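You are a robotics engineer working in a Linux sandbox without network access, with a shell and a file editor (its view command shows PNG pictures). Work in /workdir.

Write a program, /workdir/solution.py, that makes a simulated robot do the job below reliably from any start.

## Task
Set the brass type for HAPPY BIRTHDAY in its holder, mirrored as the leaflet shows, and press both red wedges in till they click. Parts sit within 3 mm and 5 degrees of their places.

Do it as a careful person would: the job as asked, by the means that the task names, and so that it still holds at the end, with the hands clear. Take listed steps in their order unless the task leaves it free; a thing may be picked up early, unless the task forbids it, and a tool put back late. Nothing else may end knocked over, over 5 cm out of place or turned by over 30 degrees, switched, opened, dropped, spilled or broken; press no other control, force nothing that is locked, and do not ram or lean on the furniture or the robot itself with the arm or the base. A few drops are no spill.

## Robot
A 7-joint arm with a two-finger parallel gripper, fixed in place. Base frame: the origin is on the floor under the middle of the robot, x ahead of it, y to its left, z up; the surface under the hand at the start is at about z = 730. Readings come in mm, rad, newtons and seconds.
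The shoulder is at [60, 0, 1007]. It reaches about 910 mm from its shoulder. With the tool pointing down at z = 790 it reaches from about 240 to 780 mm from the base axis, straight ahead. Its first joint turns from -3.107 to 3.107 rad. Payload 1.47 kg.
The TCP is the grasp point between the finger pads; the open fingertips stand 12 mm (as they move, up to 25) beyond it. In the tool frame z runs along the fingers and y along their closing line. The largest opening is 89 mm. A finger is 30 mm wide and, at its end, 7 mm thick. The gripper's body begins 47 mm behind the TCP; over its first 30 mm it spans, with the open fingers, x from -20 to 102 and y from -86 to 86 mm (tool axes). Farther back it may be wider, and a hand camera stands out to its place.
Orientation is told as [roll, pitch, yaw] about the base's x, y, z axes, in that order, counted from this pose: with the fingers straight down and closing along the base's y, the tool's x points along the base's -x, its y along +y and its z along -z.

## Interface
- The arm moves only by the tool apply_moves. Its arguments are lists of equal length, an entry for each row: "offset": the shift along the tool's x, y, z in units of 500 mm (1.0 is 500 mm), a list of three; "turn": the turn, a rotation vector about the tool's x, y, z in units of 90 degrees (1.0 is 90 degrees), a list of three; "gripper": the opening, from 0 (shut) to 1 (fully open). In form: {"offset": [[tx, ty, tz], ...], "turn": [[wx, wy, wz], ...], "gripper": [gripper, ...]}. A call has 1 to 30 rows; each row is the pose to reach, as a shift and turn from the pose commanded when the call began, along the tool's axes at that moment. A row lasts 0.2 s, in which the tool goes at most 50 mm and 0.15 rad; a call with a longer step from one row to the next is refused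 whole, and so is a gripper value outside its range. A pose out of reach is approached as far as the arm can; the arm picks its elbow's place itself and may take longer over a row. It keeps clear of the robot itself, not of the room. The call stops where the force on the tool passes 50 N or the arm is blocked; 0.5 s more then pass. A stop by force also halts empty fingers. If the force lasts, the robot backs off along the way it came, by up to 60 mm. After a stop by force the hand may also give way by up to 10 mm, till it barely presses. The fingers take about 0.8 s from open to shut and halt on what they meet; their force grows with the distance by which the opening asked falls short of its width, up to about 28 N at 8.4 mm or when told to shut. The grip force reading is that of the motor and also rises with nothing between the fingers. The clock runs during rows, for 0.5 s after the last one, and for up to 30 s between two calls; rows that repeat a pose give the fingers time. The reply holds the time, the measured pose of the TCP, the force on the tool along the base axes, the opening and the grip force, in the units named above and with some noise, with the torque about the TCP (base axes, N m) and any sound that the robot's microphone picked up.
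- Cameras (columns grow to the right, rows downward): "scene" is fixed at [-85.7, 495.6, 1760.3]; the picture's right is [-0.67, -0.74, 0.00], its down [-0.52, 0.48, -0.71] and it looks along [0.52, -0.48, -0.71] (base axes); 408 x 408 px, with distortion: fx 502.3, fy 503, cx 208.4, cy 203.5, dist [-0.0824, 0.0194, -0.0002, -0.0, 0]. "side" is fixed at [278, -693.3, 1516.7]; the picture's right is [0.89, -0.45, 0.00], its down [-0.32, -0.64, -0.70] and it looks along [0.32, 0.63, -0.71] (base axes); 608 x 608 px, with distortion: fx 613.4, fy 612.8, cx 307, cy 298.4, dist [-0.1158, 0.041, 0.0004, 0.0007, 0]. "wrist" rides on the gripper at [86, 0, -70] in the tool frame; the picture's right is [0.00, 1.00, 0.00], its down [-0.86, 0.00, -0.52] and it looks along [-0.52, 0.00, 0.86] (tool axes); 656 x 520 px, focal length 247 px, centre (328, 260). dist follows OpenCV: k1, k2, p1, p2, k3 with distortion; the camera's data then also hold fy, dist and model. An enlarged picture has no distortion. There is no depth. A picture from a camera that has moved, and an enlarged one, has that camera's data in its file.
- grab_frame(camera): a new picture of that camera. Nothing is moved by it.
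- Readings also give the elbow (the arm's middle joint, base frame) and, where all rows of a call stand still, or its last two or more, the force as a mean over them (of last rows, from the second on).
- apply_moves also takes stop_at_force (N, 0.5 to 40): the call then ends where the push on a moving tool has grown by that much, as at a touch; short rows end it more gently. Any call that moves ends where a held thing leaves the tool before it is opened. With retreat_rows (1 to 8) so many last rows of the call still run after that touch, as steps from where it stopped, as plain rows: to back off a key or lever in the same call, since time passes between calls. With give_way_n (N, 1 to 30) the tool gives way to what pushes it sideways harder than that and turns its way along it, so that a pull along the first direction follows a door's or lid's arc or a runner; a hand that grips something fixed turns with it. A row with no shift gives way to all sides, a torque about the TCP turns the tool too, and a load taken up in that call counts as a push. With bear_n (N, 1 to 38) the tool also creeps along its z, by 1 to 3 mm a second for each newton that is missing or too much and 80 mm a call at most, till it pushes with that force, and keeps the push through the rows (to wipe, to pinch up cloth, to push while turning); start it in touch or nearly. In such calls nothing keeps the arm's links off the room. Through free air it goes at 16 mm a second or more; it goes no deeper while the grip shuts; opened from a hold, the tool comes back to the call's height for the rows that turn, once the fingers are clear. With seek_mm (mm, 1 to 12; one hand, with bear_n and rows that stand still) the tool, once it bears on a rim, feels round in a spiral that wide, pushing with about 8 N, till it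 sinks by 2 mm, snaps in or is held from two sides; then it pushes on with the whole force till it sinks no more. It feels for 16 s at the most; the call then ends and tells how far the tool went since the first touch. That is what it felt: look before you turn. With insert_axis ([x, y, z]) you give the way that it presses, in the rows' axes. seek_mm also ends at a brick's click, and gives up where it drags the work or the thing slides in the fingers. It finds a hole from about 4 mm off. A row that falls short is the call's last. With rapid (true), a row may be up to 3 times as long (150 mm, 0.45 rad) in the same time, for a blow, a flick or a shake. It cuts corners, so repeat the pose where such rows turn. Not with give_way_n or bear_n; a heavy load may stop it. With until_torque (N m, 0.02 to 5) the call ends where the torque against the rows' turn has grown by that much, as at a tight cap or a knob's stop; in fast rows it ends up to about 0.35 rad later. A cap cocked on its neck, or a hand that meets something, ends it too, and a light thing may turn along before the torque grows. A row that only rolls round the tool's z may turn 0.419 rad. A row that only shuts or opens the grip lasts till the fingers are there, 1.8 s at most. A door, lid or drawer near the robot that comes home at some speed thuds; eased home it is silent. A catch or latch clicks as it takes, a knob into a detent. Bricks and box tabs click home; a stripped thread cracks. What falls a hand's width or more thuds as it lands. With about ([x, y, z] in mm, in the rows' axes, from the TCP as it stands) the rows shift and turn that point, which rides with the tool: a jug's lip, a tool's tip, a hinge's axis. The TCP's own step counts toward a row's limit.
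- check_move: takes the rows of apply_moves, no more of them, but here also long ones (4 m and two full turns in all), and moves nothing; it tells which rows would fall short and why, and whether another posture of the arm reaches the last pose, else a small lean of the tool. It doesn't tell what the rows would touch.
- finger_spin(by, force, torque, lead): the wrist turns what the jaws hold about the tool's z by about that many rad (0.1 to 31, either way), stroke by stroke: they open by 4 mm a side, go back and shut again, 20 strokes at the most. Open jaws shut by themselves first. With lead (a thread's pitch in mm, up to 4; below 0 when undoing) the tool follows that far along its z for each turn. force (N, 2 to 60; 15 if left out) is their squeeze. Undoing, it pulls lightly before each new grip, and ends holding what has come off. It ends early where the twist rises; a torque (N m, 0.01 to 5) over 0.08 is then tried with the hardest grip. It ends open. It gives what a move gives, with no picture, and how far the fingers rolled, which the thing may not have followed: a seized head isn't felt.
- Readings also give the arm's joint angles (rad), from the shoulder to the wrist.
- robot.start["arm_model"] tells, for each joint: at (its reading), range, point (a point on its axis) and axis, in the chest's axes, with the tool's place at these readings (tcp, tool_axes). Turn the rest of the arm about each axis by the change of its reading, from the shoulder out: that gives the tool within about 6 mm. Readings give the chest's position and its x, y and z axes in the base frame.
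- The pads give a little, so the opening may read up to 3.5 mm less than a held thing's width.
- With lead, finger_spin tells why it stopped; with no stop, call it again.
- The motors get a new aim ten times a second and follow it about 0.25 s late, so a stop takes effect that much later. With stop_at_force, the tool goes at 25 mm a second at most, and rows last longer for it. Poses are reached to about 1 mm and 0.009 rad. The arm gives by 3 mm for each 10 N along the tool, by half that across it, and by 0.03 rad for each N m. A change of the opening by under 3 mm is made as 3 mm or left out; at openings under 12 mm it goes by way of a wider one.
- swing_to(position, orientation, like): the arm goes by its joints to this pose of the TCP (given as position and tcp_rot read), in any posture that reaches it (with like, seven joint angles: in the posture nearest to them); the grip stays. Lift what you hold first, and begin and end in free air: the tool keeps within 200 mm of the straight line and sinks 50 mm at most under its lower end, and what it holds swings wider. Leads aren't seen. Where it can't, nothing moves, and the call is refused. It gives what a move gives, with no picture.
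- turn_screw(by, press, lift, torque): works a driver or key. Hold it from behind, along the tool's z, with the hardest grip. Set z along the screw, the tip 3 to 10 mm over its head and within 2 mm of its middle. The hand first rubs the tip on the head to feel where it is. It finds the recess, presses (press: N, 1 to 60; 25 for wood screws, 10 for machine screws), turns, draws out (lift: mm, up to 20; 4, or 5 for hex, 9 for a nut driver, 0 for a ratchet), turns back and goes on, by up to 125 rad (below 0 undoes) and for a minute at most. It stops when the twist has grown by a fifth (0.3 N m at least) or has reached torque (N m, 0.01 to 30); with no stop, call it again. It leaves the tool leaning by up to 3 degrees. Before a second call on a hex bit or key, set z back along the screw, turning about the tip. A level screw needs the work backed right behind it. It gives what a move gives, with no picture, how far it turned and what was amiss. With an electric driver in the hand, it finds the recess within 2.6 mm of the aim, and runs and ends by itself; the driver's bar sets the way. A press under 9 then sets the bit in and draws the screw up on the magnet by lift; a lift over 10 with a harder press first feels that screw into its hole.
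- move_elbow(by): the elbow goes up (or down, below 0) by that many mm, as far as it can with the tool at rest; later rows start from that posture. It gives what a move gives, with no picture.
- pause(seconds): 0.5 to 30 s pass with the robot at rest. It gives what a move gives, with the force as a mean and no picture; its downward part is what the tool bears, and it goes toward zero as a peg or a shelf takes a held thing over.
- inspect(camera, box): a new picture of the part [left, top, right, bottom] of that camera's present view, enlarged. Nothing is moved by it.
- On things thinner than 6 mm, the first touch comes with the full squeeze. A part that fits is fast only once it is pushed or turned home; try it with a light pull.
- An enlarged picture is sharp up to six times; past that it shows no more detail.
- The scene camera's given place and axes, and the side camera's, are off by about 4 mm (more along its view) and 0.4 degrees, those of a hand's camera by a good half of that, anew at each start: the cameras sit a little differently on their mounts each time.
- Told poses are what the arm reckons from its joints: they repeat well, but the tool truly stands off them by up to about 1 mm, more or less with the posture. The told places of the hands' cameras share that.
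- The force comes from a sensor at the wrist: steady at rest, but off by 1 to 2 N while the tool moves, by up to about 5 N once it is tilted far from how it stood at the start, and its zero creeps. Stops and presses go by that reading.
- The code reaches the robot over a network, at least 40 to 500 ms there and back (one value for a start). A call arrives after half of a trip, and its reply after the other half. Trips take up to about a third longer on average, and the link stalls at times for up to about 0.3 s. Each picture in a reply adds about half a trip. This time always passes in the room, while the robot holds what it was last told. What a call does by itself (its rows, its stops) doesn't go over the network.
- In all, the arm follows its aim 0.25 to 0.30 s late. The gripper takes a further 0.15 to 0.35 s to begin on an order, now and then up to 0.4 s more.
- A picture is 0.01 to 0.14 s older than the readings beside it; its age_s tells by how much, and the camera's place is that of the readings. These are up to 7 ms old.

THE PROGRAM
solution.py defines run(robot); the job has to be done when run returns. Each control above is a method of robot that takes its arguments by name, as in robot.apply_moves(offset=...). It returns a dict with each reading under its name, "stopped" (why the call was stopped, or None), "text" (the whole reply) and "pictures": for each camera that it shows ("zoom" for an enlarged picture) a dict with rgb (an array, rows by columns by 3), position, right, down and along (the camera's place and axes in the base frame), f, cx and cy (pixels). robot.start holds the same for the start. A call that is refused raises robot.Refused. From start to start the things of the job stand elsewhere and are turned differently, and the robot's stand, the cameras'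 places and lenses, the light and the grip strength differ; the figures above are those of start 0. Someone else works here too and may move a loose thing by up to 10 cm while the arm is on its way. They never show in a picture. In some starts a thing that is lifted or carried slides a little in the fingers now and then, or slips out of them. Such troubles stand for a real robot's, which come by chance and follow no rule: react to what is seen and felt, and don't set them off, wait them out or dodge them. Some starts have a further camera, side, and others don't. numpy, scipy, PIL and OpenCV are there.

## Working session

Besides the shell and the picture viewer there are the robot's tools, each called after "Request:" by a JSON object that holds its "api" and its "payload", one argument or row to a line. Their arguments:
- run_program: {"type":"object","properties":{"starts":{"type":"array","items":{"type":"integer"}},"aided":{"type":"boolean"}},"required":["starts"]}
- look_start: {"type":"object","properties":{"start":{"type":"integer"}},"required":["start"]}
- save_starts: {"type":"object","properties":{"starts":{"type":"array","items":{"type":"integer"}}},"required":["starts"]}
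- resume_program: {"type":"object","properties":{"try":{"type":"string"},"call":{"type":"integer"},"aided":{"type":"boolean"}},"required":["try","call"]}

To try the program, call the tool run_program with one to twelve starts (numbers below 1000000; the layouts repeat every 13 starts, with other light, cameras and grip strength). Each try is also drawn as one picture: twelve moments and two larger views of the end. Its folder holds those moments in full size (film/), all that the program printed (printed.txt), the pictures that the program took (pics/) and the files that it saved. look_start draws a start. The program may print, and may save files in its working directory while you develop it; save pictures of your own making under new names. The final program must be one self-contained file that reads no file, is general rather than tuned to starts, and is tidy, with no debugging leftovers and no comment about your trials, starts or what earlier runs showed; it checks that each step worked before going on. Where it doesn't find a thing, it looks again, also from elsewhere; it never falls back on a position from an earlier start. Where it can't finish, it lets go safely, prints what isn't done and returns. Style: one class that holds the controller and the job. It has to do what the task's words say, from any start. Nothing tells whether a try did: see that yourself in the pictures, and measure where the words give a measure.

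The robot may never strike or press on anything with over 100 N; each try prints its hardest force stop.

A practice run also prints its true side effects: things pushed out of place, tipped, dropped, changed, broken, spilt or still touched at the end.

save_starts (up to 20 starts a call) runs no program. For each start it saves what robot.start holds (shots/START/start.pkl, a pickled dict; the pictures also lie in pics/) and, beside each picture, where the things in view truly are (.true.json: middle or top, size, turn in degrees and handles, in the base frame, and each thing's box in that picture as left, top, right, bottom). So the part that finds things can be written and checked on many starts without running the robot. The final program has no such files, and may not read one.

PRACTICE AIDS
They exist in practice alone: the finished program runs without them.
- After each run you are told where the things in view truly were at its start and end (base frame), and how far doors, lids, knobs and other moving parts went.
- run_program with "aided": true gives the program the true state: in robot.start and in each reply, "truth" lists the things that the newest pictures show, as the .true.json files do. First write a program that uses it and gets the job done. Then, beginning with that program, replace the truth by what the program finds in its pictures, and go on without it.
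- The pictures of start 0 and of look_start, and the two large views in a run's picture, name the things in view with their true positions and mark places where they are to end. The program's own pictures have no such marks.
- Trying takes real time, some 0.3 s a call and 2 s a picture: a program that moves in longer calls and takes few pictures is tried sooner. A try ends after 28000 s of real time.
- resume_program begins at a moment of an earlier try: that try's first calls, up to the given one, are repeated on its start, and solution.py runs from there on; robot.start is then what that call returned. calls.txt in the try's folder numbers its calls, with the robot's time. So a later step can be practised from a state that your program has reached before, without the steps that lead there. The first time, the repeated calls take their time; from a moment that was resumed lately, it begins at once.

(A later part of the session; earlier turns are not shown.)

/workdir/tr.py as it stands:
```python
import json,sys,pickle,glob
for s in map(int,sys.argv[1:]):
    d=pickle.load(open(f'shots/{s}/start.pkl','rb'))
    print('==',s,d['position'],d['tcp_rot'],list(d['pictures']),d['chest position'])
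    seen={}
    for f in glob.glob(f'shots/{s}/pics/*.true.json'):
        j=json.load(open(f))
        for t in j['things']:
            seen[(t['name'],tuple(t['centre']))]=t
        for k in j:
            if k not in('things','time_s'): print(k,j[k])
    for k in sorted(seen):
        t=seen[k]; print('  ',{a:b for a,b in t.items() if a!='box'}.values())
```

View /workdir/start0/pics/000_side.png

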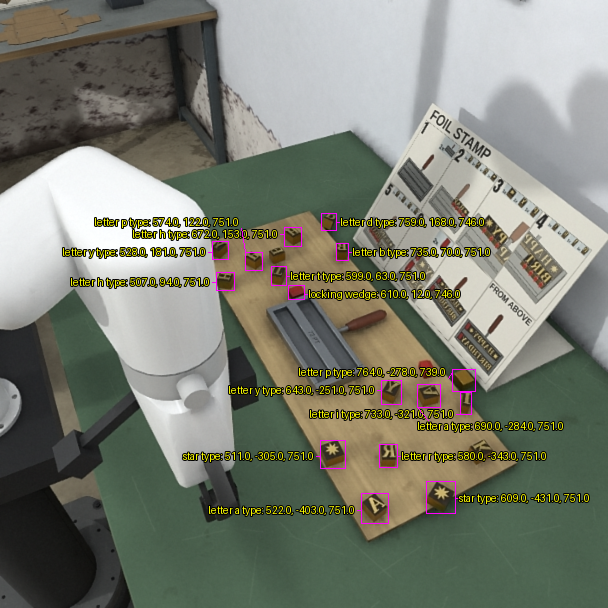

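```bash
cd /workdir; (cat dev/motion.py dev/e1.py; echo "TEST=False") > solution.py; tail -3 solution.py; python tr.py 0 1 2 3 4 5 6 7 8 9 10 11 12 | head -250
```

```text
    for c in log: c['rgb'] = cv2.imencode('.png', c['rgb'])[1]; c.pop('truth', None)
    pickle.dump(dict(log=log, arm=robot.start['arm_model']), open('log.pkl', 'wb'))
TEST=False
== 0 [318.3, -396.2, 1019.8] [0.0, 0.0, 0.002] ['scene', 'wrist', 'side'] [-0.0, 0.1, 1007.1]
   dict_values(['letter a type', [522.0, -403.0, 751.0], [22.0, 25.0, 23.0], 10.0, 0, [739.0, 762.0]])
   dict_values(['letter a type', [690.0, -284.0, 751.0], [22.0, 25.0, 23.0], 80.0, 0, [739.0, 762.0]])
   dict_values(['letter b type', [735.0, 70.0, 751.0], [20.0, 25.0, 23.0], -28.0, 0, [739.0, 762.0]])
   dict_values(['letter d type', [759.0, 168.0, 746.0], [21.0, 25.0, 23.0], 131.0, 20, [730.0, 763.0]])
   dict_values(['letter h type', [507.0, 94.0, 751.0], [21.0, 25.0, 23.0], -127.0, 0, [739.0, 762.0]])
   dict_values(['letter h type', [672.0, 153.0, 751.0], [21.0, 25.0, 23.0], 13.0, 0, [739.0, 762.0]])
   dict_values(['letter i type', [733.0, -321.0, 751.0], [12.0, 25.0, 23.0], 138.0, 0, [739.0, 762.0]])
   dict_values(['letter p type', [574.0, 122.0, 751.0], [18.0, 25.0, 23.0], -154.0, 0, [739.0, 762.0]])
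   dict_values(['letter p type', [764.0, -278.0, 739.0], [18.0, 25.0, 23.0], 179.0, 90, [730.0, 748.0]])
   dict_values(['letter r type', [580.0, -343.0, 751.0], [20.0, 25.0, 23.0], -27.0, 0, [739.0, 762.0]])
   dict_values(['letter t type', [599.0, 63.0, 751.0], [19.0, 25.0, 23.0], 137.0, 0, [739.0, 762.0]])
   dict_values(['letter y type', [528.0, 181.0, 751.0], [20.0, 25.0, 23.0], -58.0, 0, [739.0, 762.0]])
   dict_values(['letter y type', [643.0, -251.0, 751.0], [20.0, 25.0, 23.0], -55.0, 0, [739.0, 762.0]])
   dict_values(['locking wedge', [610.0, 12.0, 746.0], [14.0, 25.0, 20.0], -93.0, 90, [739.0, 753.0]])
   dict_values(['star type', [511.0, -305.0, 751.0], [27.0, 25.0, 23.0], 174.0, 0, [739.0, 762.0]])
   dict_values(['star type', [609.0, -431.0, 751.0], [27.0, 25.0, 23.0], 118.0, 0, [739.0, 762.0]])
== 1 [278.5, 397.9, 992.9] [0.0, 0.0, 0.002] ['scene', 'wrist', 'side'] [-0.1, 0.1, 1007.0]
   dict_values(['letter a type', [637.0, -204.0, 741.0], [22.0, 25.0, 23.0], -125.0, 90, [730.0, 751.0]])
   dict_values(['letter a type', [737.0, -4.0, 751.0], [22.0, 25.0, 23.0], 42.0, 0, [739.0, 762.0]])
   dict_values(['letter b type', [629.0, 315.0, 751.0], [20.0, 25.0, 23.0], 43.0, 0, [739.0, 762.0]])
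   dict_values(['letter d type', [562.0, 450.0, 751.0], [21.0, 25.0, 23.0], 94.0, 0, [739.0, 762.0]])
   dict_values(['letter h type', [502.0, 471.0, 751.0], [21.0, 25.0, 23.0], -78.0, 0, [739.0, 762.0]])
   dict_values(['letter h type', [560.0, 406.0, 751.0], [21.0, 25.0, 23.0], -115.0, 0, [739.0, 762.0]])
   dict_values(['letter i type', [612.0, -8.0, 751.0], [12.0, 25.0, 23.0], 158.0, 0, [739.0, 762.0]])
   dict_values(['letter p type', [473.0, 378.0, 743.0], [18.0, 25.0, 23.0], 86.0, 90, [730.0, 755.0]])
   dict_values(['letter p type', [653.0, -33.0, 751.0], [18.0, 25.0, 23.0], -137.0, 0, [739.0, 762.0]])
   dict_values(['letter r type', [503.0, 198.0, 751.0], [20.0, 25.0, 23.0], -45.0, 0, [739.0, 762.0]])
   dict_values(['letter t type', [565.0, 341.0, 751.0], [19.0, 25.0, 23.0], -3.0, 0, [739.0, 762.0]])
   dict_values(['letter y type', [512.0, 335.0, 751.0], [20.0, 25.0, 23.0], -9.0, 0, [739.0, 762.0]])
   dict_values(['letter y type', [738.0, -68.0, 751.0], [20.0, 25.0, 23.0], -179.0, 0, [739.0, 762.0]])
   dict_values(['locking wedge', [737.0, 292.0, 746.0], [14.0, 25.0, 20.0], 4.0, 90, [739.0, 753.0]])
   dict_values(['star type', [511.0, 50.0, 751.0], [27.0, 25.0, 23.0], -55.0, 0, [739.0, 762.0]])
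   dict_values(['star type', [602.0, -160.0, 751.0], [27.0, 25.0, 23.0], 27.0, 0, [739.0, 762.0]])
== 2 [448.4, -115.9, 1054.1] [0.0, 0.0, 0.002] ['scene', 'wrist', 'side'] [0.0, 0.1, 1007.1]
   dict_values(['letter a type', [520.0, 40.0, 741.0], [22.0, 25.0, 23.0], 22.0, 90, [730.0, 751.0]])
   dict_values(['letter a type', [772.0, -17.0, 751.0], [22.0, 25.0, 23.0], 15.0, 0, [739.0, 762.0]])
   dict_values(['letter b type', [723.0, 358.0, 751.0], [20.0, 25.0, 23.0], 165.0, 0, [739.0, 762.0]])
   dict_values(['letter d type', [562.0, 167.0, 751.0], [21.0, 25.0, 23.0], 100.0, 0, [739.0, 762.0]])
   dict_values(['letter h type', [637.0, 442.0, 751.0], [21.0, 25.0, 23.0], -60.0, 0, [739.0, 762.0]])
   dict_values(['letter h type', [788.0, 466.0, 751.0], [21.0, 25.0, 23.0], -36.0, 0, [739.0, 762.0]])
   dict_values(['letter i type', [706.0, -22.0, 751.0], [12.0, 25.0, 23.0], -102.0, 0, [739.0, 762.0]])
   dict_values(['letter p type', [644.0, 313.0, 751.0], [18.0, 25.0, 23.0], -48.0, 0, [739.0, 762.0]])
   dict_values(['letter p type', [745.0, 497.0, 739.0], [18.0, 25.0, 23.0], -89.0, 90, [730.0, 748.0]])
   dict_values(['letter r type', [549.0, 287.0, 751.0], [20.0, 25.0, 23.0], -126.0, 0, [739.0, 762.0]])
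   dict_values(['letter t type', [784.0, 312.0, 751.0], [19.0, 25.0, 23.0], 89.0, 0, [739.0, 762.0]])
   dict_values(['letter y type', [550.0, 417.0, 751.0], [20.0, 25.0, 23.0], -58.0, 0, [739.0, 762.0]])
   dict_values(['letter y type', [647.0, -69.0, 751.0], [20.0, 25.0, 23.0], 62.0, 0, [739.0, 762.0]])
   dict_values(['locking wedge', [630.0, -13.0, 746.0], [14.0, 25.0, 20.0], -87.0, 90, [739.0, 753.0]])
   dict_values(['star type', [559.0, -155.0, 751.0], [27.0, 25.0, 23.0], 81.0, 0, [739.0, 762.0]])
   dict_values(['star type', [705.0, -157.0, 751.0], [27.0, 25.0, 23.0], -65.0, 0, [739.0, 762.0]])
== 3 [319.3, 418.4, 1049.1] [0.0, 0.0, 0.0] ['scene', 'wrist', 'side'] [-0.2, 0.1, 1007.1]
   dict_values(['letter a type', [604.0, -215.0, 741.0], [22.0, 25.0, 23.0], -33.0, 90, [730.0, 751.0]])
   dict_values(['letter a type', [675.0, -19.0, 751.0], [22.0, 25.0, 23.0], -125.0, 0, [739.0, 762.0]])
   dict_values(['letter b type', [660.0, 278.0, 751.0], [20.0, 25.0, 23.0], -173.0, 0, [739.0, 762.0]])
   dict_values(['letter d type', [563.0, 451.0, 751.0], [21.0, 25.0, 23.0], -96.0, 0, [739.0, 762.0]])
   dict_values(['letter h type', [466.0, 76.0, 743.0], [21.0, 25.0, 23.0], 94.0, 90, [730.0, 755.0]])
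   dict_values(['letter h type', [510.0, 170.0, 751.0], [21.0, 25.0, 23.0], -97.0, 0, [739.0, 762.0]])
   dict_values(['letter i type', [737.0, -9.0, 751.0], [12.0, 25.0, 23.0], -149.0, 0, [739.0, 762.0]])
   dict_values(['letter p type', [580.0, 402.0, 751.0], [18.0, 25.0, 23.0], 156.0, 0, [739.0, 762.0]])
   dict_values(['letter p type', [629.0, -72.0, 751.0], [18.0, 25.0, 23.0], 105.0, 0, [739.0, 762.0]])
   dict_values(['letter r type', [684.0, -105.0, 751.0], [20.0, 25.0, 23.0], 36.0, 0, [739.0, 762.0]])
   dict_values(['letter t type', [707.0, 346.0, 751.0], [19.0, 25.0, 23.0], -50.0, 0, [739.0, 762.0]])
   dict_values(['letter y type', [505.0, 334.0, 751.0], [20.0, 25.0, 23.0], 165.0, 0, [739.0, 762.0]])
   dict_values(['letter y type', [580.0, -49.0, 751.0], [20.0, 25.0, 23.0], -51.0, 0, [739.0, 762.0]])
   dict_values(['locking wedge', [742.0, 277.0, 746.0], [14.0, 25.0, 20.0], -32.0, 90, [739.0, 753.0]])
   dict_values(['star type', [470.0, -44.0, 743.0], [27.0, 25.0, 23.0], -106.0, 90, [730.0, 755.0]])
   dict_values(['star type', [567.0, -110.0, 751.0], [27.0, 25.0, 23.0], 180.0, 0, [739.0, 762.0]])
== 4 [379.9, 94.7, 1086.9] [0.0, -0.002, 0.002] ['scene', 'wrist', 'side'] [0.0, -0.2, 1006.9]
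   dict_values(['letter a type', [481.0, 1.0, 746.0], [22.0, 25.0, 23.0], -53.0, 21, [730.0, 763.0]])
   dict_values(['letter a type', [611.0, -133.0, 751.0], [22.0, 25.0, 23.0], 180.0, 0, [739.0, 762.0]])
   dict_values(['letter b type', [606.0, 130.0, 751.0], [20.0, 25.0, 23.0], -124.0, 0, [739.0, 762.0]])
   dict_values(['letter d type', [561.0, 307.0, 751.0], [21.0, 25.0, 23.0], 113.0, 0, [739.0, 762.0]])
   dict_values(['letter h type', [498.0, 174.0, 751.0], [21.0, 25.0, 23.0], -164.0, 0, [739.0, 762.0]])
   dict_values(['letter h type', [737.0, 232.0, 751.0], [21.0, 25.0, 23.0], 74.0, 0, [739.0, 762.0]])
   dict_values(['letter i type', [605.0, -173.0, 751.0], [12.0, 25.0, 23.0], 162.0, 0, [739.0, 762.0]])
   dict_values(['letter p type', [621.0, 257.0, 751.0], [18.0, 25.0, 23.0], -86.0, 0, [739.0, 762.0]])
   dict_values(['letter p type', [655.0, -148.0, 751.0], [18.0, 25.0, 23.0], 80.0, 0, [739.0, 762.0]])
   dict_values(['letter r type', [472.0, -242.0, 740.0], [20.0, 25.0, 23.0], -148.0, 90, [730.0, 750.0]])
   dict_values(['letter t type', [652.0, 134.0, 751.0], [19.0, 25.0, 23.0], 74.0, 0, [739.0, 762.0]])
   dict_values(['letter y type', [678.0, -222.0, 751.0], [20.0, 25.0, 23.0], -146.0, 0, [739.0, 762.0]])
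   dict_values(['letter y type', [758.0, 287.0, 746.0], [20.0, 25.0, 23.0], 114.0, 34, [730.0, 763.0]])
   dict_values(['locking wedge', [700.0, 149.0, 746.0], [14.0, 25.0, 20.0], 112.0, 90, [739.0, 753.0]])
   dict_values(['star type', [482.0, -119.0, 747.0], [27.0, 25.0, 23.0], -49.0, 20, [730.0, 764.0]])
   dict_values(['star type', [542.0, -249.0, 751.0], [27.0, 25.0, 23.0], -89.0, 0, [739.0, 762.0]])
== 5 [478.0, 238.3, 994.2] [0.0, 0.0, 0.002] ['scene', 'wrist', 'side'] [-0.1, -0.0, 1007.1]
   dict_values(['letter a type', [571.0, -229.0, 751.0], [22.0, 25.0, 23.0], -68.0, 0, [739.0, 762.0]])
   dict_values(['letter a type', [585.0, -40.0, 751.0], [22.0, 25.0, 23.0], 106.0, 0, [739.0, 762.0]])
   dict_values(['letter b type', [743.0, 315.0, 751.0], [20.0, 25.0, 23.0], 148.0, 0, [739.0, 762.0]])
   dict_values(['letter d type', [646.0, 447.0, 740.0], [21.0, 25.0, 23.0], -171.0, 90, [730.0, 751.0]])
   dict_values(['letter h type', [512.0, 301.0, 751.0], [21.0, 25.0, 23.0], -80.0, 0, [739.0, 762.0]])
   dict_values(['letter h type', [724.0, 417.0, 751.0], [21.0, 25.0, 23.0], 74.0, 0, [739.0, 762.0]])
   dict_values(['letter i type', [708.0, -70.0, 751.0], [12.0, 25.0, 23.0], 95.0, 0, [739.0, 762.0]])
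   dict_values(['letter p type', [566.0, 410.0, 751.0], [18.0, 25.0, 23.0], -87.0, 0, [739.0, 762.0]])
   dict_values(['letter p type', [637.0, -65.0, 751.0], [18.0, 25.0, 23.0], 172.0, 0, [739.0, 762.0]])
   dict_values(['letter r type', [768.0, -178.0, 743.0], [20.0, 25.0, 23.0], -97.0, 90, [730.0, 755.0]])
   dict_values(['letter t type', [665.0, 220.0, 751.0], [19.0, 25.0, 23.0], -140.0, 0, [739.0, 762.0]])
   dict_values(['letter y type', [469.0, 404.0, 743.0], [20.0, 25.0, 23.0], 112.0, 90, [730.0, 755.0]])
   dict_values(['letter y type', [568.0, -88.0, 751.0], [20.0, 25.0, 23.0], 157.0, 0, [739.0, 762.0]])
   dict_values(['locking wedge', [709.0, 252.0, 746.0], [14.0, 25.0, 20.0], 86.0, 90, [739.0, 753.0]])
   dict_values(['star type', [501.0, -215.0, 751.0], [27.0, 25.0, 23.0], -13.0, 0, [739.0, 762.0]])
   dict_values(['star type', [516.0, -168.0, 751.0], [27.0, 25.0, 23.0], -79.0, 0, [739.0, 762.0]])
== 6 [388.7, 46.9, 1081.5] [0.0, 0.0, 0.0] ['scene', 'wrist', 'side'] [0.1, -0.0, 1006.9]
   dict_values(['letter a type', [554.0, -224.0, 751.0], [22.0, 25.0, 23.0], 10.0, 0, [739.0, 762.0]])
   dict_values(['letter a type', [762.0, 244.0, 741.0], [22.0, 25.0, 23.0], -178.0, 90, [730.0, 751.0]])
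   dict_values(['letter b type', [700.0, 315.0, 751.0], [20.0, 25.0, 23.0], -92.0, 0, [739.0, 762.0]])
   dict_values(['letter d type', [504.0, 201.0, 751.0], [21.0, 25.0, 23.0], 7.0, 0, [739.0, 762.0]])
   dict_values(['letter h type', [463.0, 103.0, 740.0], [21.0, 25.0, 23.0], 17.0, 90, [730.0, 751.0]])
   dict_values(['letter h type', [578.0, 401.0, 751.0], [21.0, 25.0, 23.0], 27.0, 0, [739.0, 762.0]])
   dict_values(['letter i type', [655.0, -73.0, 751.0], [12.0, 25.0, 23.0], -140.0, 0, [739.0, 762.0]])
   dict_values(['letter p type', [586.0, -37.0, 751.0], [18.0, 25.0, 23.0], 5.0, 0, [739.0, 762.0]])
   dict_values(['letter p type', [710.0, 354.0, 751.0], [18.0, 25.0, 23.0], -71.0, 0, [739.0, 762.0]])
   dict_values(['letter r type', [488.0, -244.0, 742.0], [20.0, 25.0, 23.0], -103.0, 0, [730.0, 753.0]])
   dict_values(['letter t type', [578.0, 237.0, 751.0], [19.0, 25.0, 23.0], 178.0, 0, [739.0, 762.0]])
   dict_values(['letter y type', [668.0, 392.0, 751.0], [20.0, 25.0, 23.0], 13.0, 0, [739.0, 762.0]])
   dict_values(['letter y type', [764.0, -71.0, 740.0], [20.0, 25.0, 23.0], 122.0, 90, [730.0, 750.0]])
   dict_values(['locking wedge', [626.0, 273.0, 746.0], [14.0, 25.0, 20.0], -13.0, 90, [739.0, 753.0]])
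   dict_values(['star type', [567.0, -139.0, 751.0], [27.0, 25.0, 23.0], -48.0, 0, [739.0, 762.0]])
   dict_values(['star type', [626.0, -159.0, 751.0], [27.0, 25.0, 23.0], 81.0, 0, [739.0, 762.0]])
== 7 [432.7, -164.0, 1048.6] [0.0, 0.002, 0.0] ['scene', 'wrist', 'side'] [0.1, 0.1, 1007.1]
   dict_values(['letter a type', [480.0, -225.0, 746.0], [22.0, 25.0, 23.0], -80.0, 25, [730.0, 762.0]])
   dict_values(['letter a type', [671.0, -170.0, 751.0], [22.0, 25.0, 23.0], 100.0, 0, [739.0, 762.0]])
   dict_values(['letter b type', [705.0, 253.0, 751.0], [20.0, 25.0, 23.0], -148.0, 0, [739.0, 762.0]])
   dict_values(['letter d type', [650.0, 360.0, 751.0], [21.0, 25.0, 23.0], -111.0, 0, [739.0, 762.0]])
   dict_values(['letter h type', [474.0, 97.0, 740.0], [21.0, 25.0, 23.0], -102.0, 90, [730.0, 751.0]])
   dict_values(['letter h type', [534.0, 225.0, 751.0], [21.0, 25.0, 23.0], 21.0, 0, [739.0, 762.0]])
   dict_values(['letter i type', [581.0, -109.0, 751.0], [12.0, 25.0, 23.0], -179.0, 0, [739.0, 762.0]])
   dict_values(['letter p type', [484.0, 199.0, 747.0], [18.0, 25.0, 23.0], -62.0, 29, [730.0, 764.0]])
   dict_values(['letter p type', [731.0, -174.0, 751.0], [18.0, 25.0, 23.0], 178.0, 0, [739.0, 762.0]])
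   dict_values(['letter r type', [529.0, -166.0, 751.0], [20.0, 25.0, 23.0], -100.0, 0, [739.0, 762.0]])
   dict_values(['letter t type', [664.0, 263.0, 751.0], [19.0, 25.0, 23.0], 23.0, 0, [739.0, 762.0]])
   dict_values(['letter y type', [609.0, 388.0, 746.0], [20.0, 25.0, 23.0], 178.0, 26, [730.0, 762.0]])
   dict_values(['letter y type', [718.0, -99.0, 751.0], [20.0, 25.0, 23.0], -141.0, 0, [739.0, 762.0]])
   dict_values(['locking wedge', [657.0, -83.0, 746.0], [14.0, 25.0, 20.0], 4.0, 90, [739.0, 753.0]])
   dict_values(['star type', [507.0, -316.0, 743.0], [27.0, 25.0, 23.0], 178.0, 90, [730.0, 755.0]])
   dict_values(['star type', [602.0, -273.0, 751.0], [27.0, 25.0, 23.0], -165.0, 0, [739.0, 762.0]])
== 8 [396.0, 239.1, 1063.2] [0.0, 0.0, 0.0] ['scene', 'wrist', 'side'] [0.1, -0.2, 1007.0]
   dict_values(['letter a type', [670.0, -166.0, 751.0], [22.0, 25.0, 23.0], -67.0, 0, [739.0, 762.0]])
   dict_values(['letter a type', [702.0, 22.0, 751.0], [22.0, 25.0, 23.0], 9.0, 0, [739.0, 762.0]])
   dict_values(['letter b type', [746.0, 326.0, 751.0], [20.0, 25.0, 23.0], 3.0, 0, [739.0, 762.0]])
   dict_values(['letter d type', [677.0, 482.0, 748.0], [21.0, 25.0, 23.0], 147.0, 36, [729.0, 768.0]])
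   dict_values(['letter h type', [560.0, 285.0, 751.0], [21.0, 25.0, 23.0], -20.0, 0, [739.0, 762.0]])
   dict_values(['letter h type', [592.0, 474.0, 751.0], [21.0, 25.0, 23.0], 35.0, 0, [739.0, 762.0]])
   dict_values(['letter i type', [783.0, -60.0, 751.0], [12.0, 25.0, 23.0], 119.0, 0, [739.0, 762.0]])
   dict_values(['letter p type', [556.0, 194.0, 751.0], [18.0, 25.0, 23.0], 144.0, 0, [739.0, 762.0]])
   dict_values(['letter p type', [665.0, -36.0, 751.0], [18.0, 25.0, 23.0], 79.0, 0, [739.0, 762.0]])
   dict_values(['letter r type', [532.0, -144.0, 746.0], [20.0, 25.0, 23.0], -135.0, 24, [730.0, 763.0]])
   dict_values(['letter t type', [638.0, 306.0, 751.0], [19.0, 25.0, 23.0], 13.0, 0, [739.0, 762.0]])
   dict_values(['letter y type', [582.0, 392.0, 751.0], [20.0, 25.0, 23.0], -19.0, 0, [739.0, 762.0]])
   dict_values(['letter y type', [617.0, -23.0, 751.0], [20.0, 25.0, 23.0], 178.0, 0, [739.0, 762.0]])
   dict_values(['locking wedge', [652.0, 7.0, 746.0], [14.0, 25.0, 20.0], 16.0, 90, [739.0, 753.0]])
   dict_values(['star type', [530.0, 85.0, 746.0], [27.0, 25.0, 23.0], -59.0, 34, [730.0, 763.0]])
   dict_values(['star type', [532.0, 148.0, 746.0], [27.0, 25.0, 23.0], -86.0, 28, [730.0, 762.0]])
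== 9 [442.4, -136.9, 1025.3] [0.0, 0.0, 0.002] ['scene', 'wrist', 'side'] [-0.1, 0.1, 1006.9]
   dict_values(['letter a type', [561.0, -268.0, 751.0], [22.0, 25.0, 23.0], -41.0, 0, [739.0, 762.0]])
   dict_values(['letter a type', [713.0, -136.0, 751.0], [22.0, 25.0, 23.0], -146.0, 0, [739.0, 762.0]])
   dict_values(['letter b type', [569.0, 206.0, 751.0], [20.0, 25.0, 23.0], 178.0, 0, [739.0, 762.0]])
   dict_values(['letter d type', [739.0, 271.0, 751.0], [21.0, 25.0, 23.0], -173.0, 0, [739.0, 762.0]])
   dict_values(['letter h type', [509.0, 58.0, 751.0], [21.0, 25.0, 23.0], -57.0, 0, [739.0, 762.0]])
   dict_values(['letter h type', [628.0, 327.0, 751.0], [21.0, 25.0, 23.0], 171.0, 0, [739.0, 762.0]])
   dict_values(['letter i type', [660.0, -166.0, 751.0], [12.0, 25.0, 23.0], -25.0, 0, [739.0, 762.0]])
   dict_values(['letter p type', [498.0, 124.0, 751.0], [18.0, 25.0, 23.0], 48.0, 0, [739.0, 762.0]])
   dict_values(['letter p type', [678.0, -90.0, 751.0], [18.0, 25.0, 23.0], 25.0, 0, [739.0, 762.0]])
   dict_values(['letter r type', [510.0, -98.0, 751.0], [20.0, 25.0, 23.0], 11.0, 0, [739.0, 762.0]])
   dict_values(['letter t type', [732.0, 213.0, 751.0], [19.0, 25.0, 23.0], -26.0, 0, [739.0, 762.0]])
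   dict_values(['letter y type', [585.0, -142.0, 751.0], [20.0, 25.0, 23.0], 0.0, 0, [739.0, 762.0]])
   dict_values(['letter y type', [620.0, 371.0, 751.0], [20.0, 25.0, 23.0], -1.0, 0, [739.0, 762.0]])
   dict_values(['locking wedge', [657.0, 160.0, 746.0], [14.0, 25.0, 20.0], -93.0, 90, [739.0, 753.0]])
   dict_values(['star type', [510.0, -201.0, 751.0], [27.0, 25.0, 23.0], 50.0, 0, [739.0, 762.0]])
   dict_values(['star type', [718.0, -208.0, 751.0], [27.0, 25.0, 23.0], 46.0, 0, [739.0, 762.0]])
== 10 [427.1, -288.9, 1032.2] [-0.002, 0.0, 0.002] ['scene', 'wrist', 'side'] [0.1, 0.1, 1006.9]
   dict_values(['letter a type', [589.0, -224.0, 751.0], [22.0, 25.0, 23.0], 132.0, 0, [739.0, 762.0]])
   dict_values(['letter a type', [716.0, -82.0, 751.0], [22.0, 25.0, 23.0], 117.0, 0, [739.0, 762.0]])
   dict_values(['letter b type', [700.0, 315.0, 751.0], [20.0, 25.0, 23.0], -92.0, 0, [739.0, 762.0]])
   dict_values(['letter d type', [670.0, 453.0, 740.0], [21.0, 25.0, 23.0], -85.0, 90, [730.0, 751.0]])
   dict_values(['letter h type', [534.0, 367.0, 751.0], [21.0, 25.0, 23.0], -125.0, 0, [739.0, 762.0]])
   dict_values(['letter h type', [639.0, 456.0, 740.0], [21.0, 25.0, 23.0], 70.0, 90, [730.0, 751.0]])
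   dict_values(['letter i type', [693.0, -29.0, 751.0], [12.0, 25.0, 23.0], 89.0, 0, [739.0, 762.0]])
   dict_values(['letter p type', [508.0, 175.0, 751.0], [18.0, 25.0, 23.0], -63.0, 0, [739.0, 762.0]])
   dict_values(['letter p type', [635.0, -30.0, 751.0], [18.0, 25.0, 23.0], -110.0, 0, [739.0, 762.0]])
   dict_values(['letter r type', [519.0, -66.0, 751.0], [20.0, 25.0, 23.0], -6.0, 0, [739.0, 762.0]])
   dict_values(['letter t type', [690.0, 269.0, 751.0], [19.0, 25.0, 23.0], 107.0, 0, [739.0, 762.0]])
   dict_values(['letter y type', [620.0, -125.0, 751.0], [20.0, 25.0, 23.0], 5.0, 0, [739.0, 762.0]])
   dict_values(['letter y type', [732.0, 450.0, 743.0], [20.0, 25.0, 23.0], 168.0, 90, [730.0, 755.0]])
   dict_values(['locking wedge', [613.0, 273.0, 746.0], [14.0, 25.0, 20.0], 31.0, 90, [739.0, 753.0]])
   dict_values(['star type', [499.0, -149.0, 751.0], [27.0, 25.0, 23.0], 104.0, 0, [739.0, 762.0]])
   dict_values(['star type', [695.0, -145.0, 751.0], [27.0, 25.0, 23.0], 88.0, 0, [739.0, 762.0]])
== 11 [405.9, -273.2, 997.6] [0.0, 0.0, 0.0] ['scene', 'wrist', 'side'] [-0.1, 0.1, 1007.0]
   dict_values(['letter a type', [473.0, -196.0, 741.0], [22.0, 25.0, 23.0], 157.0, 90, [730.0, 751.0]])
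   dict_values(['letter a type', [666.0, -161.0, 751.0], [22.0, 25.0, 23.0], 96.0, 0, [739.0, 762.0]])
   dict_values(['letter b type', [738.0, 192.0, 751.0], [20.0, 25.0, 23.0], -179.0, 0, [739.0, 762.0]])
   dict_values(['letter d type', [772.0, 289.0, 743.0], [21.0, 25.0, 23.0], 92.0, 90, [730.0, 755.0]])
   dict_values(['letter h type', [480.0, 32.0, 745.0], [21.0, 25.0, 23.0], 87.0, 24, [730.0, 761.0]])
   dict_values(['letter h type', [502.0, 319.0, 751.0], [21.0, 25.0, 23.0], -138.0, 0, [739.0, 762.0]])
   dict_values(['letter i type', [624.0, -152.0, 751.0], [12.0, 25.0, 23.0], 99.0, 0, [739.0, 762.0]])
   dict_values(['letter p type', [511.0, 172.0, 751.0], [18.0, 25.0, 23.0], 104.0, 0, [739.0, 762.0]])
   dict_values(['letter p type', [707.0, -191.0, 751.0], [18.0, 25.0, 23.0], 96.0, 0, [739.0, 762.0]])
   dict_values(['letter r type', [607.0, -321.0, 751.0], [20.0, 25.0, 23.0], 22.0, 0, [739.0, 762.0]])
   dict_values(['letter t type', [759.0, 108.0, 739.0], [19.0, 25.0, 23.0], 0.0, 90, [730.0, 749.0]])
   dict_values(['letter y type', [620.0, -225.0, 751.0], [20.0, 25.0, 23.0], 5.0, 0, [739.0, 762.0]])
   dict_values(['letter y type', [693.0, 323.0, 751.0], [20.0, 25.0, 23.0], 5.0, 0, [739.0, 762.0]])
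   dict_values(['locking wedge', [688.0, 185.0, 746.0], [14.0, 25.0, 20.0], -67.0, 90, [739.0, 753.0]])
   dict_values(['star type', [483.0, -36.0, 747.0], [27.0, 25.0, 23.0], 42.0, 20, [730.0, 764.0]])
   dict_values(['star type', [686.0, -350.0, 746.0], [27.0, 25.0, 23.0], 60.0, 30, [730.0, 763.0]])
== 12 [492.8, -205.8, 994.5] [0.0, 0.0, 0.0] ['scene', 'wrist', 'side'] [-0.0, 0.2, 1007.0]
   dict_values(['letter a type', [566.0, -270.0, 751.0], [22.0, 25.0, 23.0], -116.0, 0, [739.0, 762.0]])
   dict_values(['letter a type', [610.0, 205.0, 751.0], [22.0, 25.0, 23.0], 40.0, 0, [739.0, 762.0]])
   dict_values(['letter b type', [655.0, 223.0, 751.0], [20.0, 25.0, 23.0], 94.0, 0, [739.0, 762.0]])
   dict_values(['letter d type', [715.0, 331.0, 751.0], [21.0, 25.0, 23.0], -117.0, 0, [739.0, 762.0]])
   dict_values(['letter h type', [498.0, 253.0, 751.0], [21.0, 25.0, 23.0], 126.0, 0, [739.0, 762.0]])
   dict_values(['letter h type', [531.0, 361.0, 751.0], [21.0, 25.0, 23.0], -1.0, 0, [739.0, 762.0]])
   dict_values(['letter i type', [757.0, -133.0, 736.0], [12.0, 25.0, 23.0], 180.0, 90, [730.0, 742.0]])
   dict_values(['letter p type', [584.0, 386.0, 747.0], [18.0, 25.0, 23.0], 28.0, 29, [730.0, 764.0]])
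   dict_values(['letter p type', [624.0, -77.0, 751.0], [18.0, 25.0, 23.0], 95.0, 0, [739.0, 762.0]])
   dict_values(['letter r type', [476.0, -227.0, 740.0], [20.0, 25.0, 23.0], 47.0, 90, [730.0, 750.0]])
   dict_values(['letter t type', [736.0, 170.0, 751.0], [19.0, 25.0, 23.0], -147.0, 0, [739.0, 762.0]])
   dict_values(['letter y type', [511.0, 151.0, 751.0], [20.0, 25.0, 23.0], -147.0, 0, [739.0, 762.0]])
   dict_values(['letter y type', [620.0, -175.0, 751.0], [20.0, 25.0, 23.0], 5.0, 0, [739.0, 762.0]])
   dict_values(['locking wedge', [755.0, -78.0, 737.0], [14.0, 25.0, 20.0], 2.0, 90, [730.0, 744.0]])
   dict_values(['star type', [512.0, -91.0, 751.0], [27.0, 25.0, 23.0], -23.0, 0, [739.0, 762.0]])
   dict_values(['star type', [766.0, -255.0, 743.0], [27.0, 25.0, 23.0], -97.0, 90, [730.0, 755.0]])
```

Request:
{"api": "run_program", "payload": {
  "starts": [1]
}}

```text
start 1: the program ran to its end; ended at 49 s after 67 calls; force stops 0; side effects: none; picture: runs/014_start1/film.png
truly, at the start (base frame, mm): star type middle [511.0, 50.0, 751.0], turned -55.0 degrees; letter h type middle [502.0, 471.0, 751.0], turned -78.0 degrees; letter a type middle [637.0, -204.0, 741.0], turned -125.0 degrees; letter p type middle [653.0, -33.0, 751.0], turned -137.0 degrees; letter p type middle [473.0, 378.0, 743.0], turned 86.0 degrees; letter y type middle [512.0, 335.0, 751.0], turned -9.0 degrees; star type middle [602.0, -160.0, 751.0], turned 27.0 degrees; letter b type middle [629.0, 315.0, 751.0], turned 43.0 degrees; letter i type middle [612.0, -8.0, 751.0], turned 158.0 degrees; letter r type middle [503.0, 198.0, 751.0], turned -45.0 degrees; letter t type middle [565.0, 341.0, 751.0], turned -3.0 degrees; letter h type middle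 [560.0, 406.0, 751.0], turned -115.0 degrees; letter d type middle [562.0, 450.0, 751.0], turned 94.0 degrees; letter a type middle [737.0, -4.0, 751.0], turned 42.0 degrees; letter y type middle [738.0, -68.0, 751.0], turned -179.0 degrees; locking wedge middle [737.0, 292.0, 746.0], turned 4.0 degrees
truly, at the end (base frame, mm): star type middle [511.0, 50.0, 751.0], turned -55.0 degrees; letter h type middle [502.0, 471.0, 751.0], turned -78.0 degrees; letter a type middle [637.0, -204.0, 741.0], turned -125.0 degrees; letter p type middle [653.0, -33.0, 751.0], turned -137.0 degrees; letter p type middle [473.0, 378.0, 743.0], turned 86.0 degrees; letter y type middle [512.0, 335.0, 751.0], turned -9.0 degrees; star type middle [602.0, -160.0, 751.0], turned 27.0 degrees; letter b type middle [629.0, 315.0, 751.0], turned 43.0 degrees; letter i type middle [612.0, -8.0, 751.0], turned 158.0 degrees; letter r type middle [503.0, 198.0, 751.0], turned -45.0 degrees; letter t type middle [565.0, 341.0, 751.0], turned -3.0 degrees; letter h type middle [560.0, 406.0, 751.0], turned -115.0 degrees; letter d type middle [562.0, 450.0, 751.0], turned 94.0 degrees; letter a type middle [737.0, -4.0, 751.0], turned 42.0 degrees; letter y type middle [738.0, -68.0, 751.0], turned -179.0 degrees; locking wedge middle [737.0, 292.0, 746.0], turned 4.0 degrees
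```

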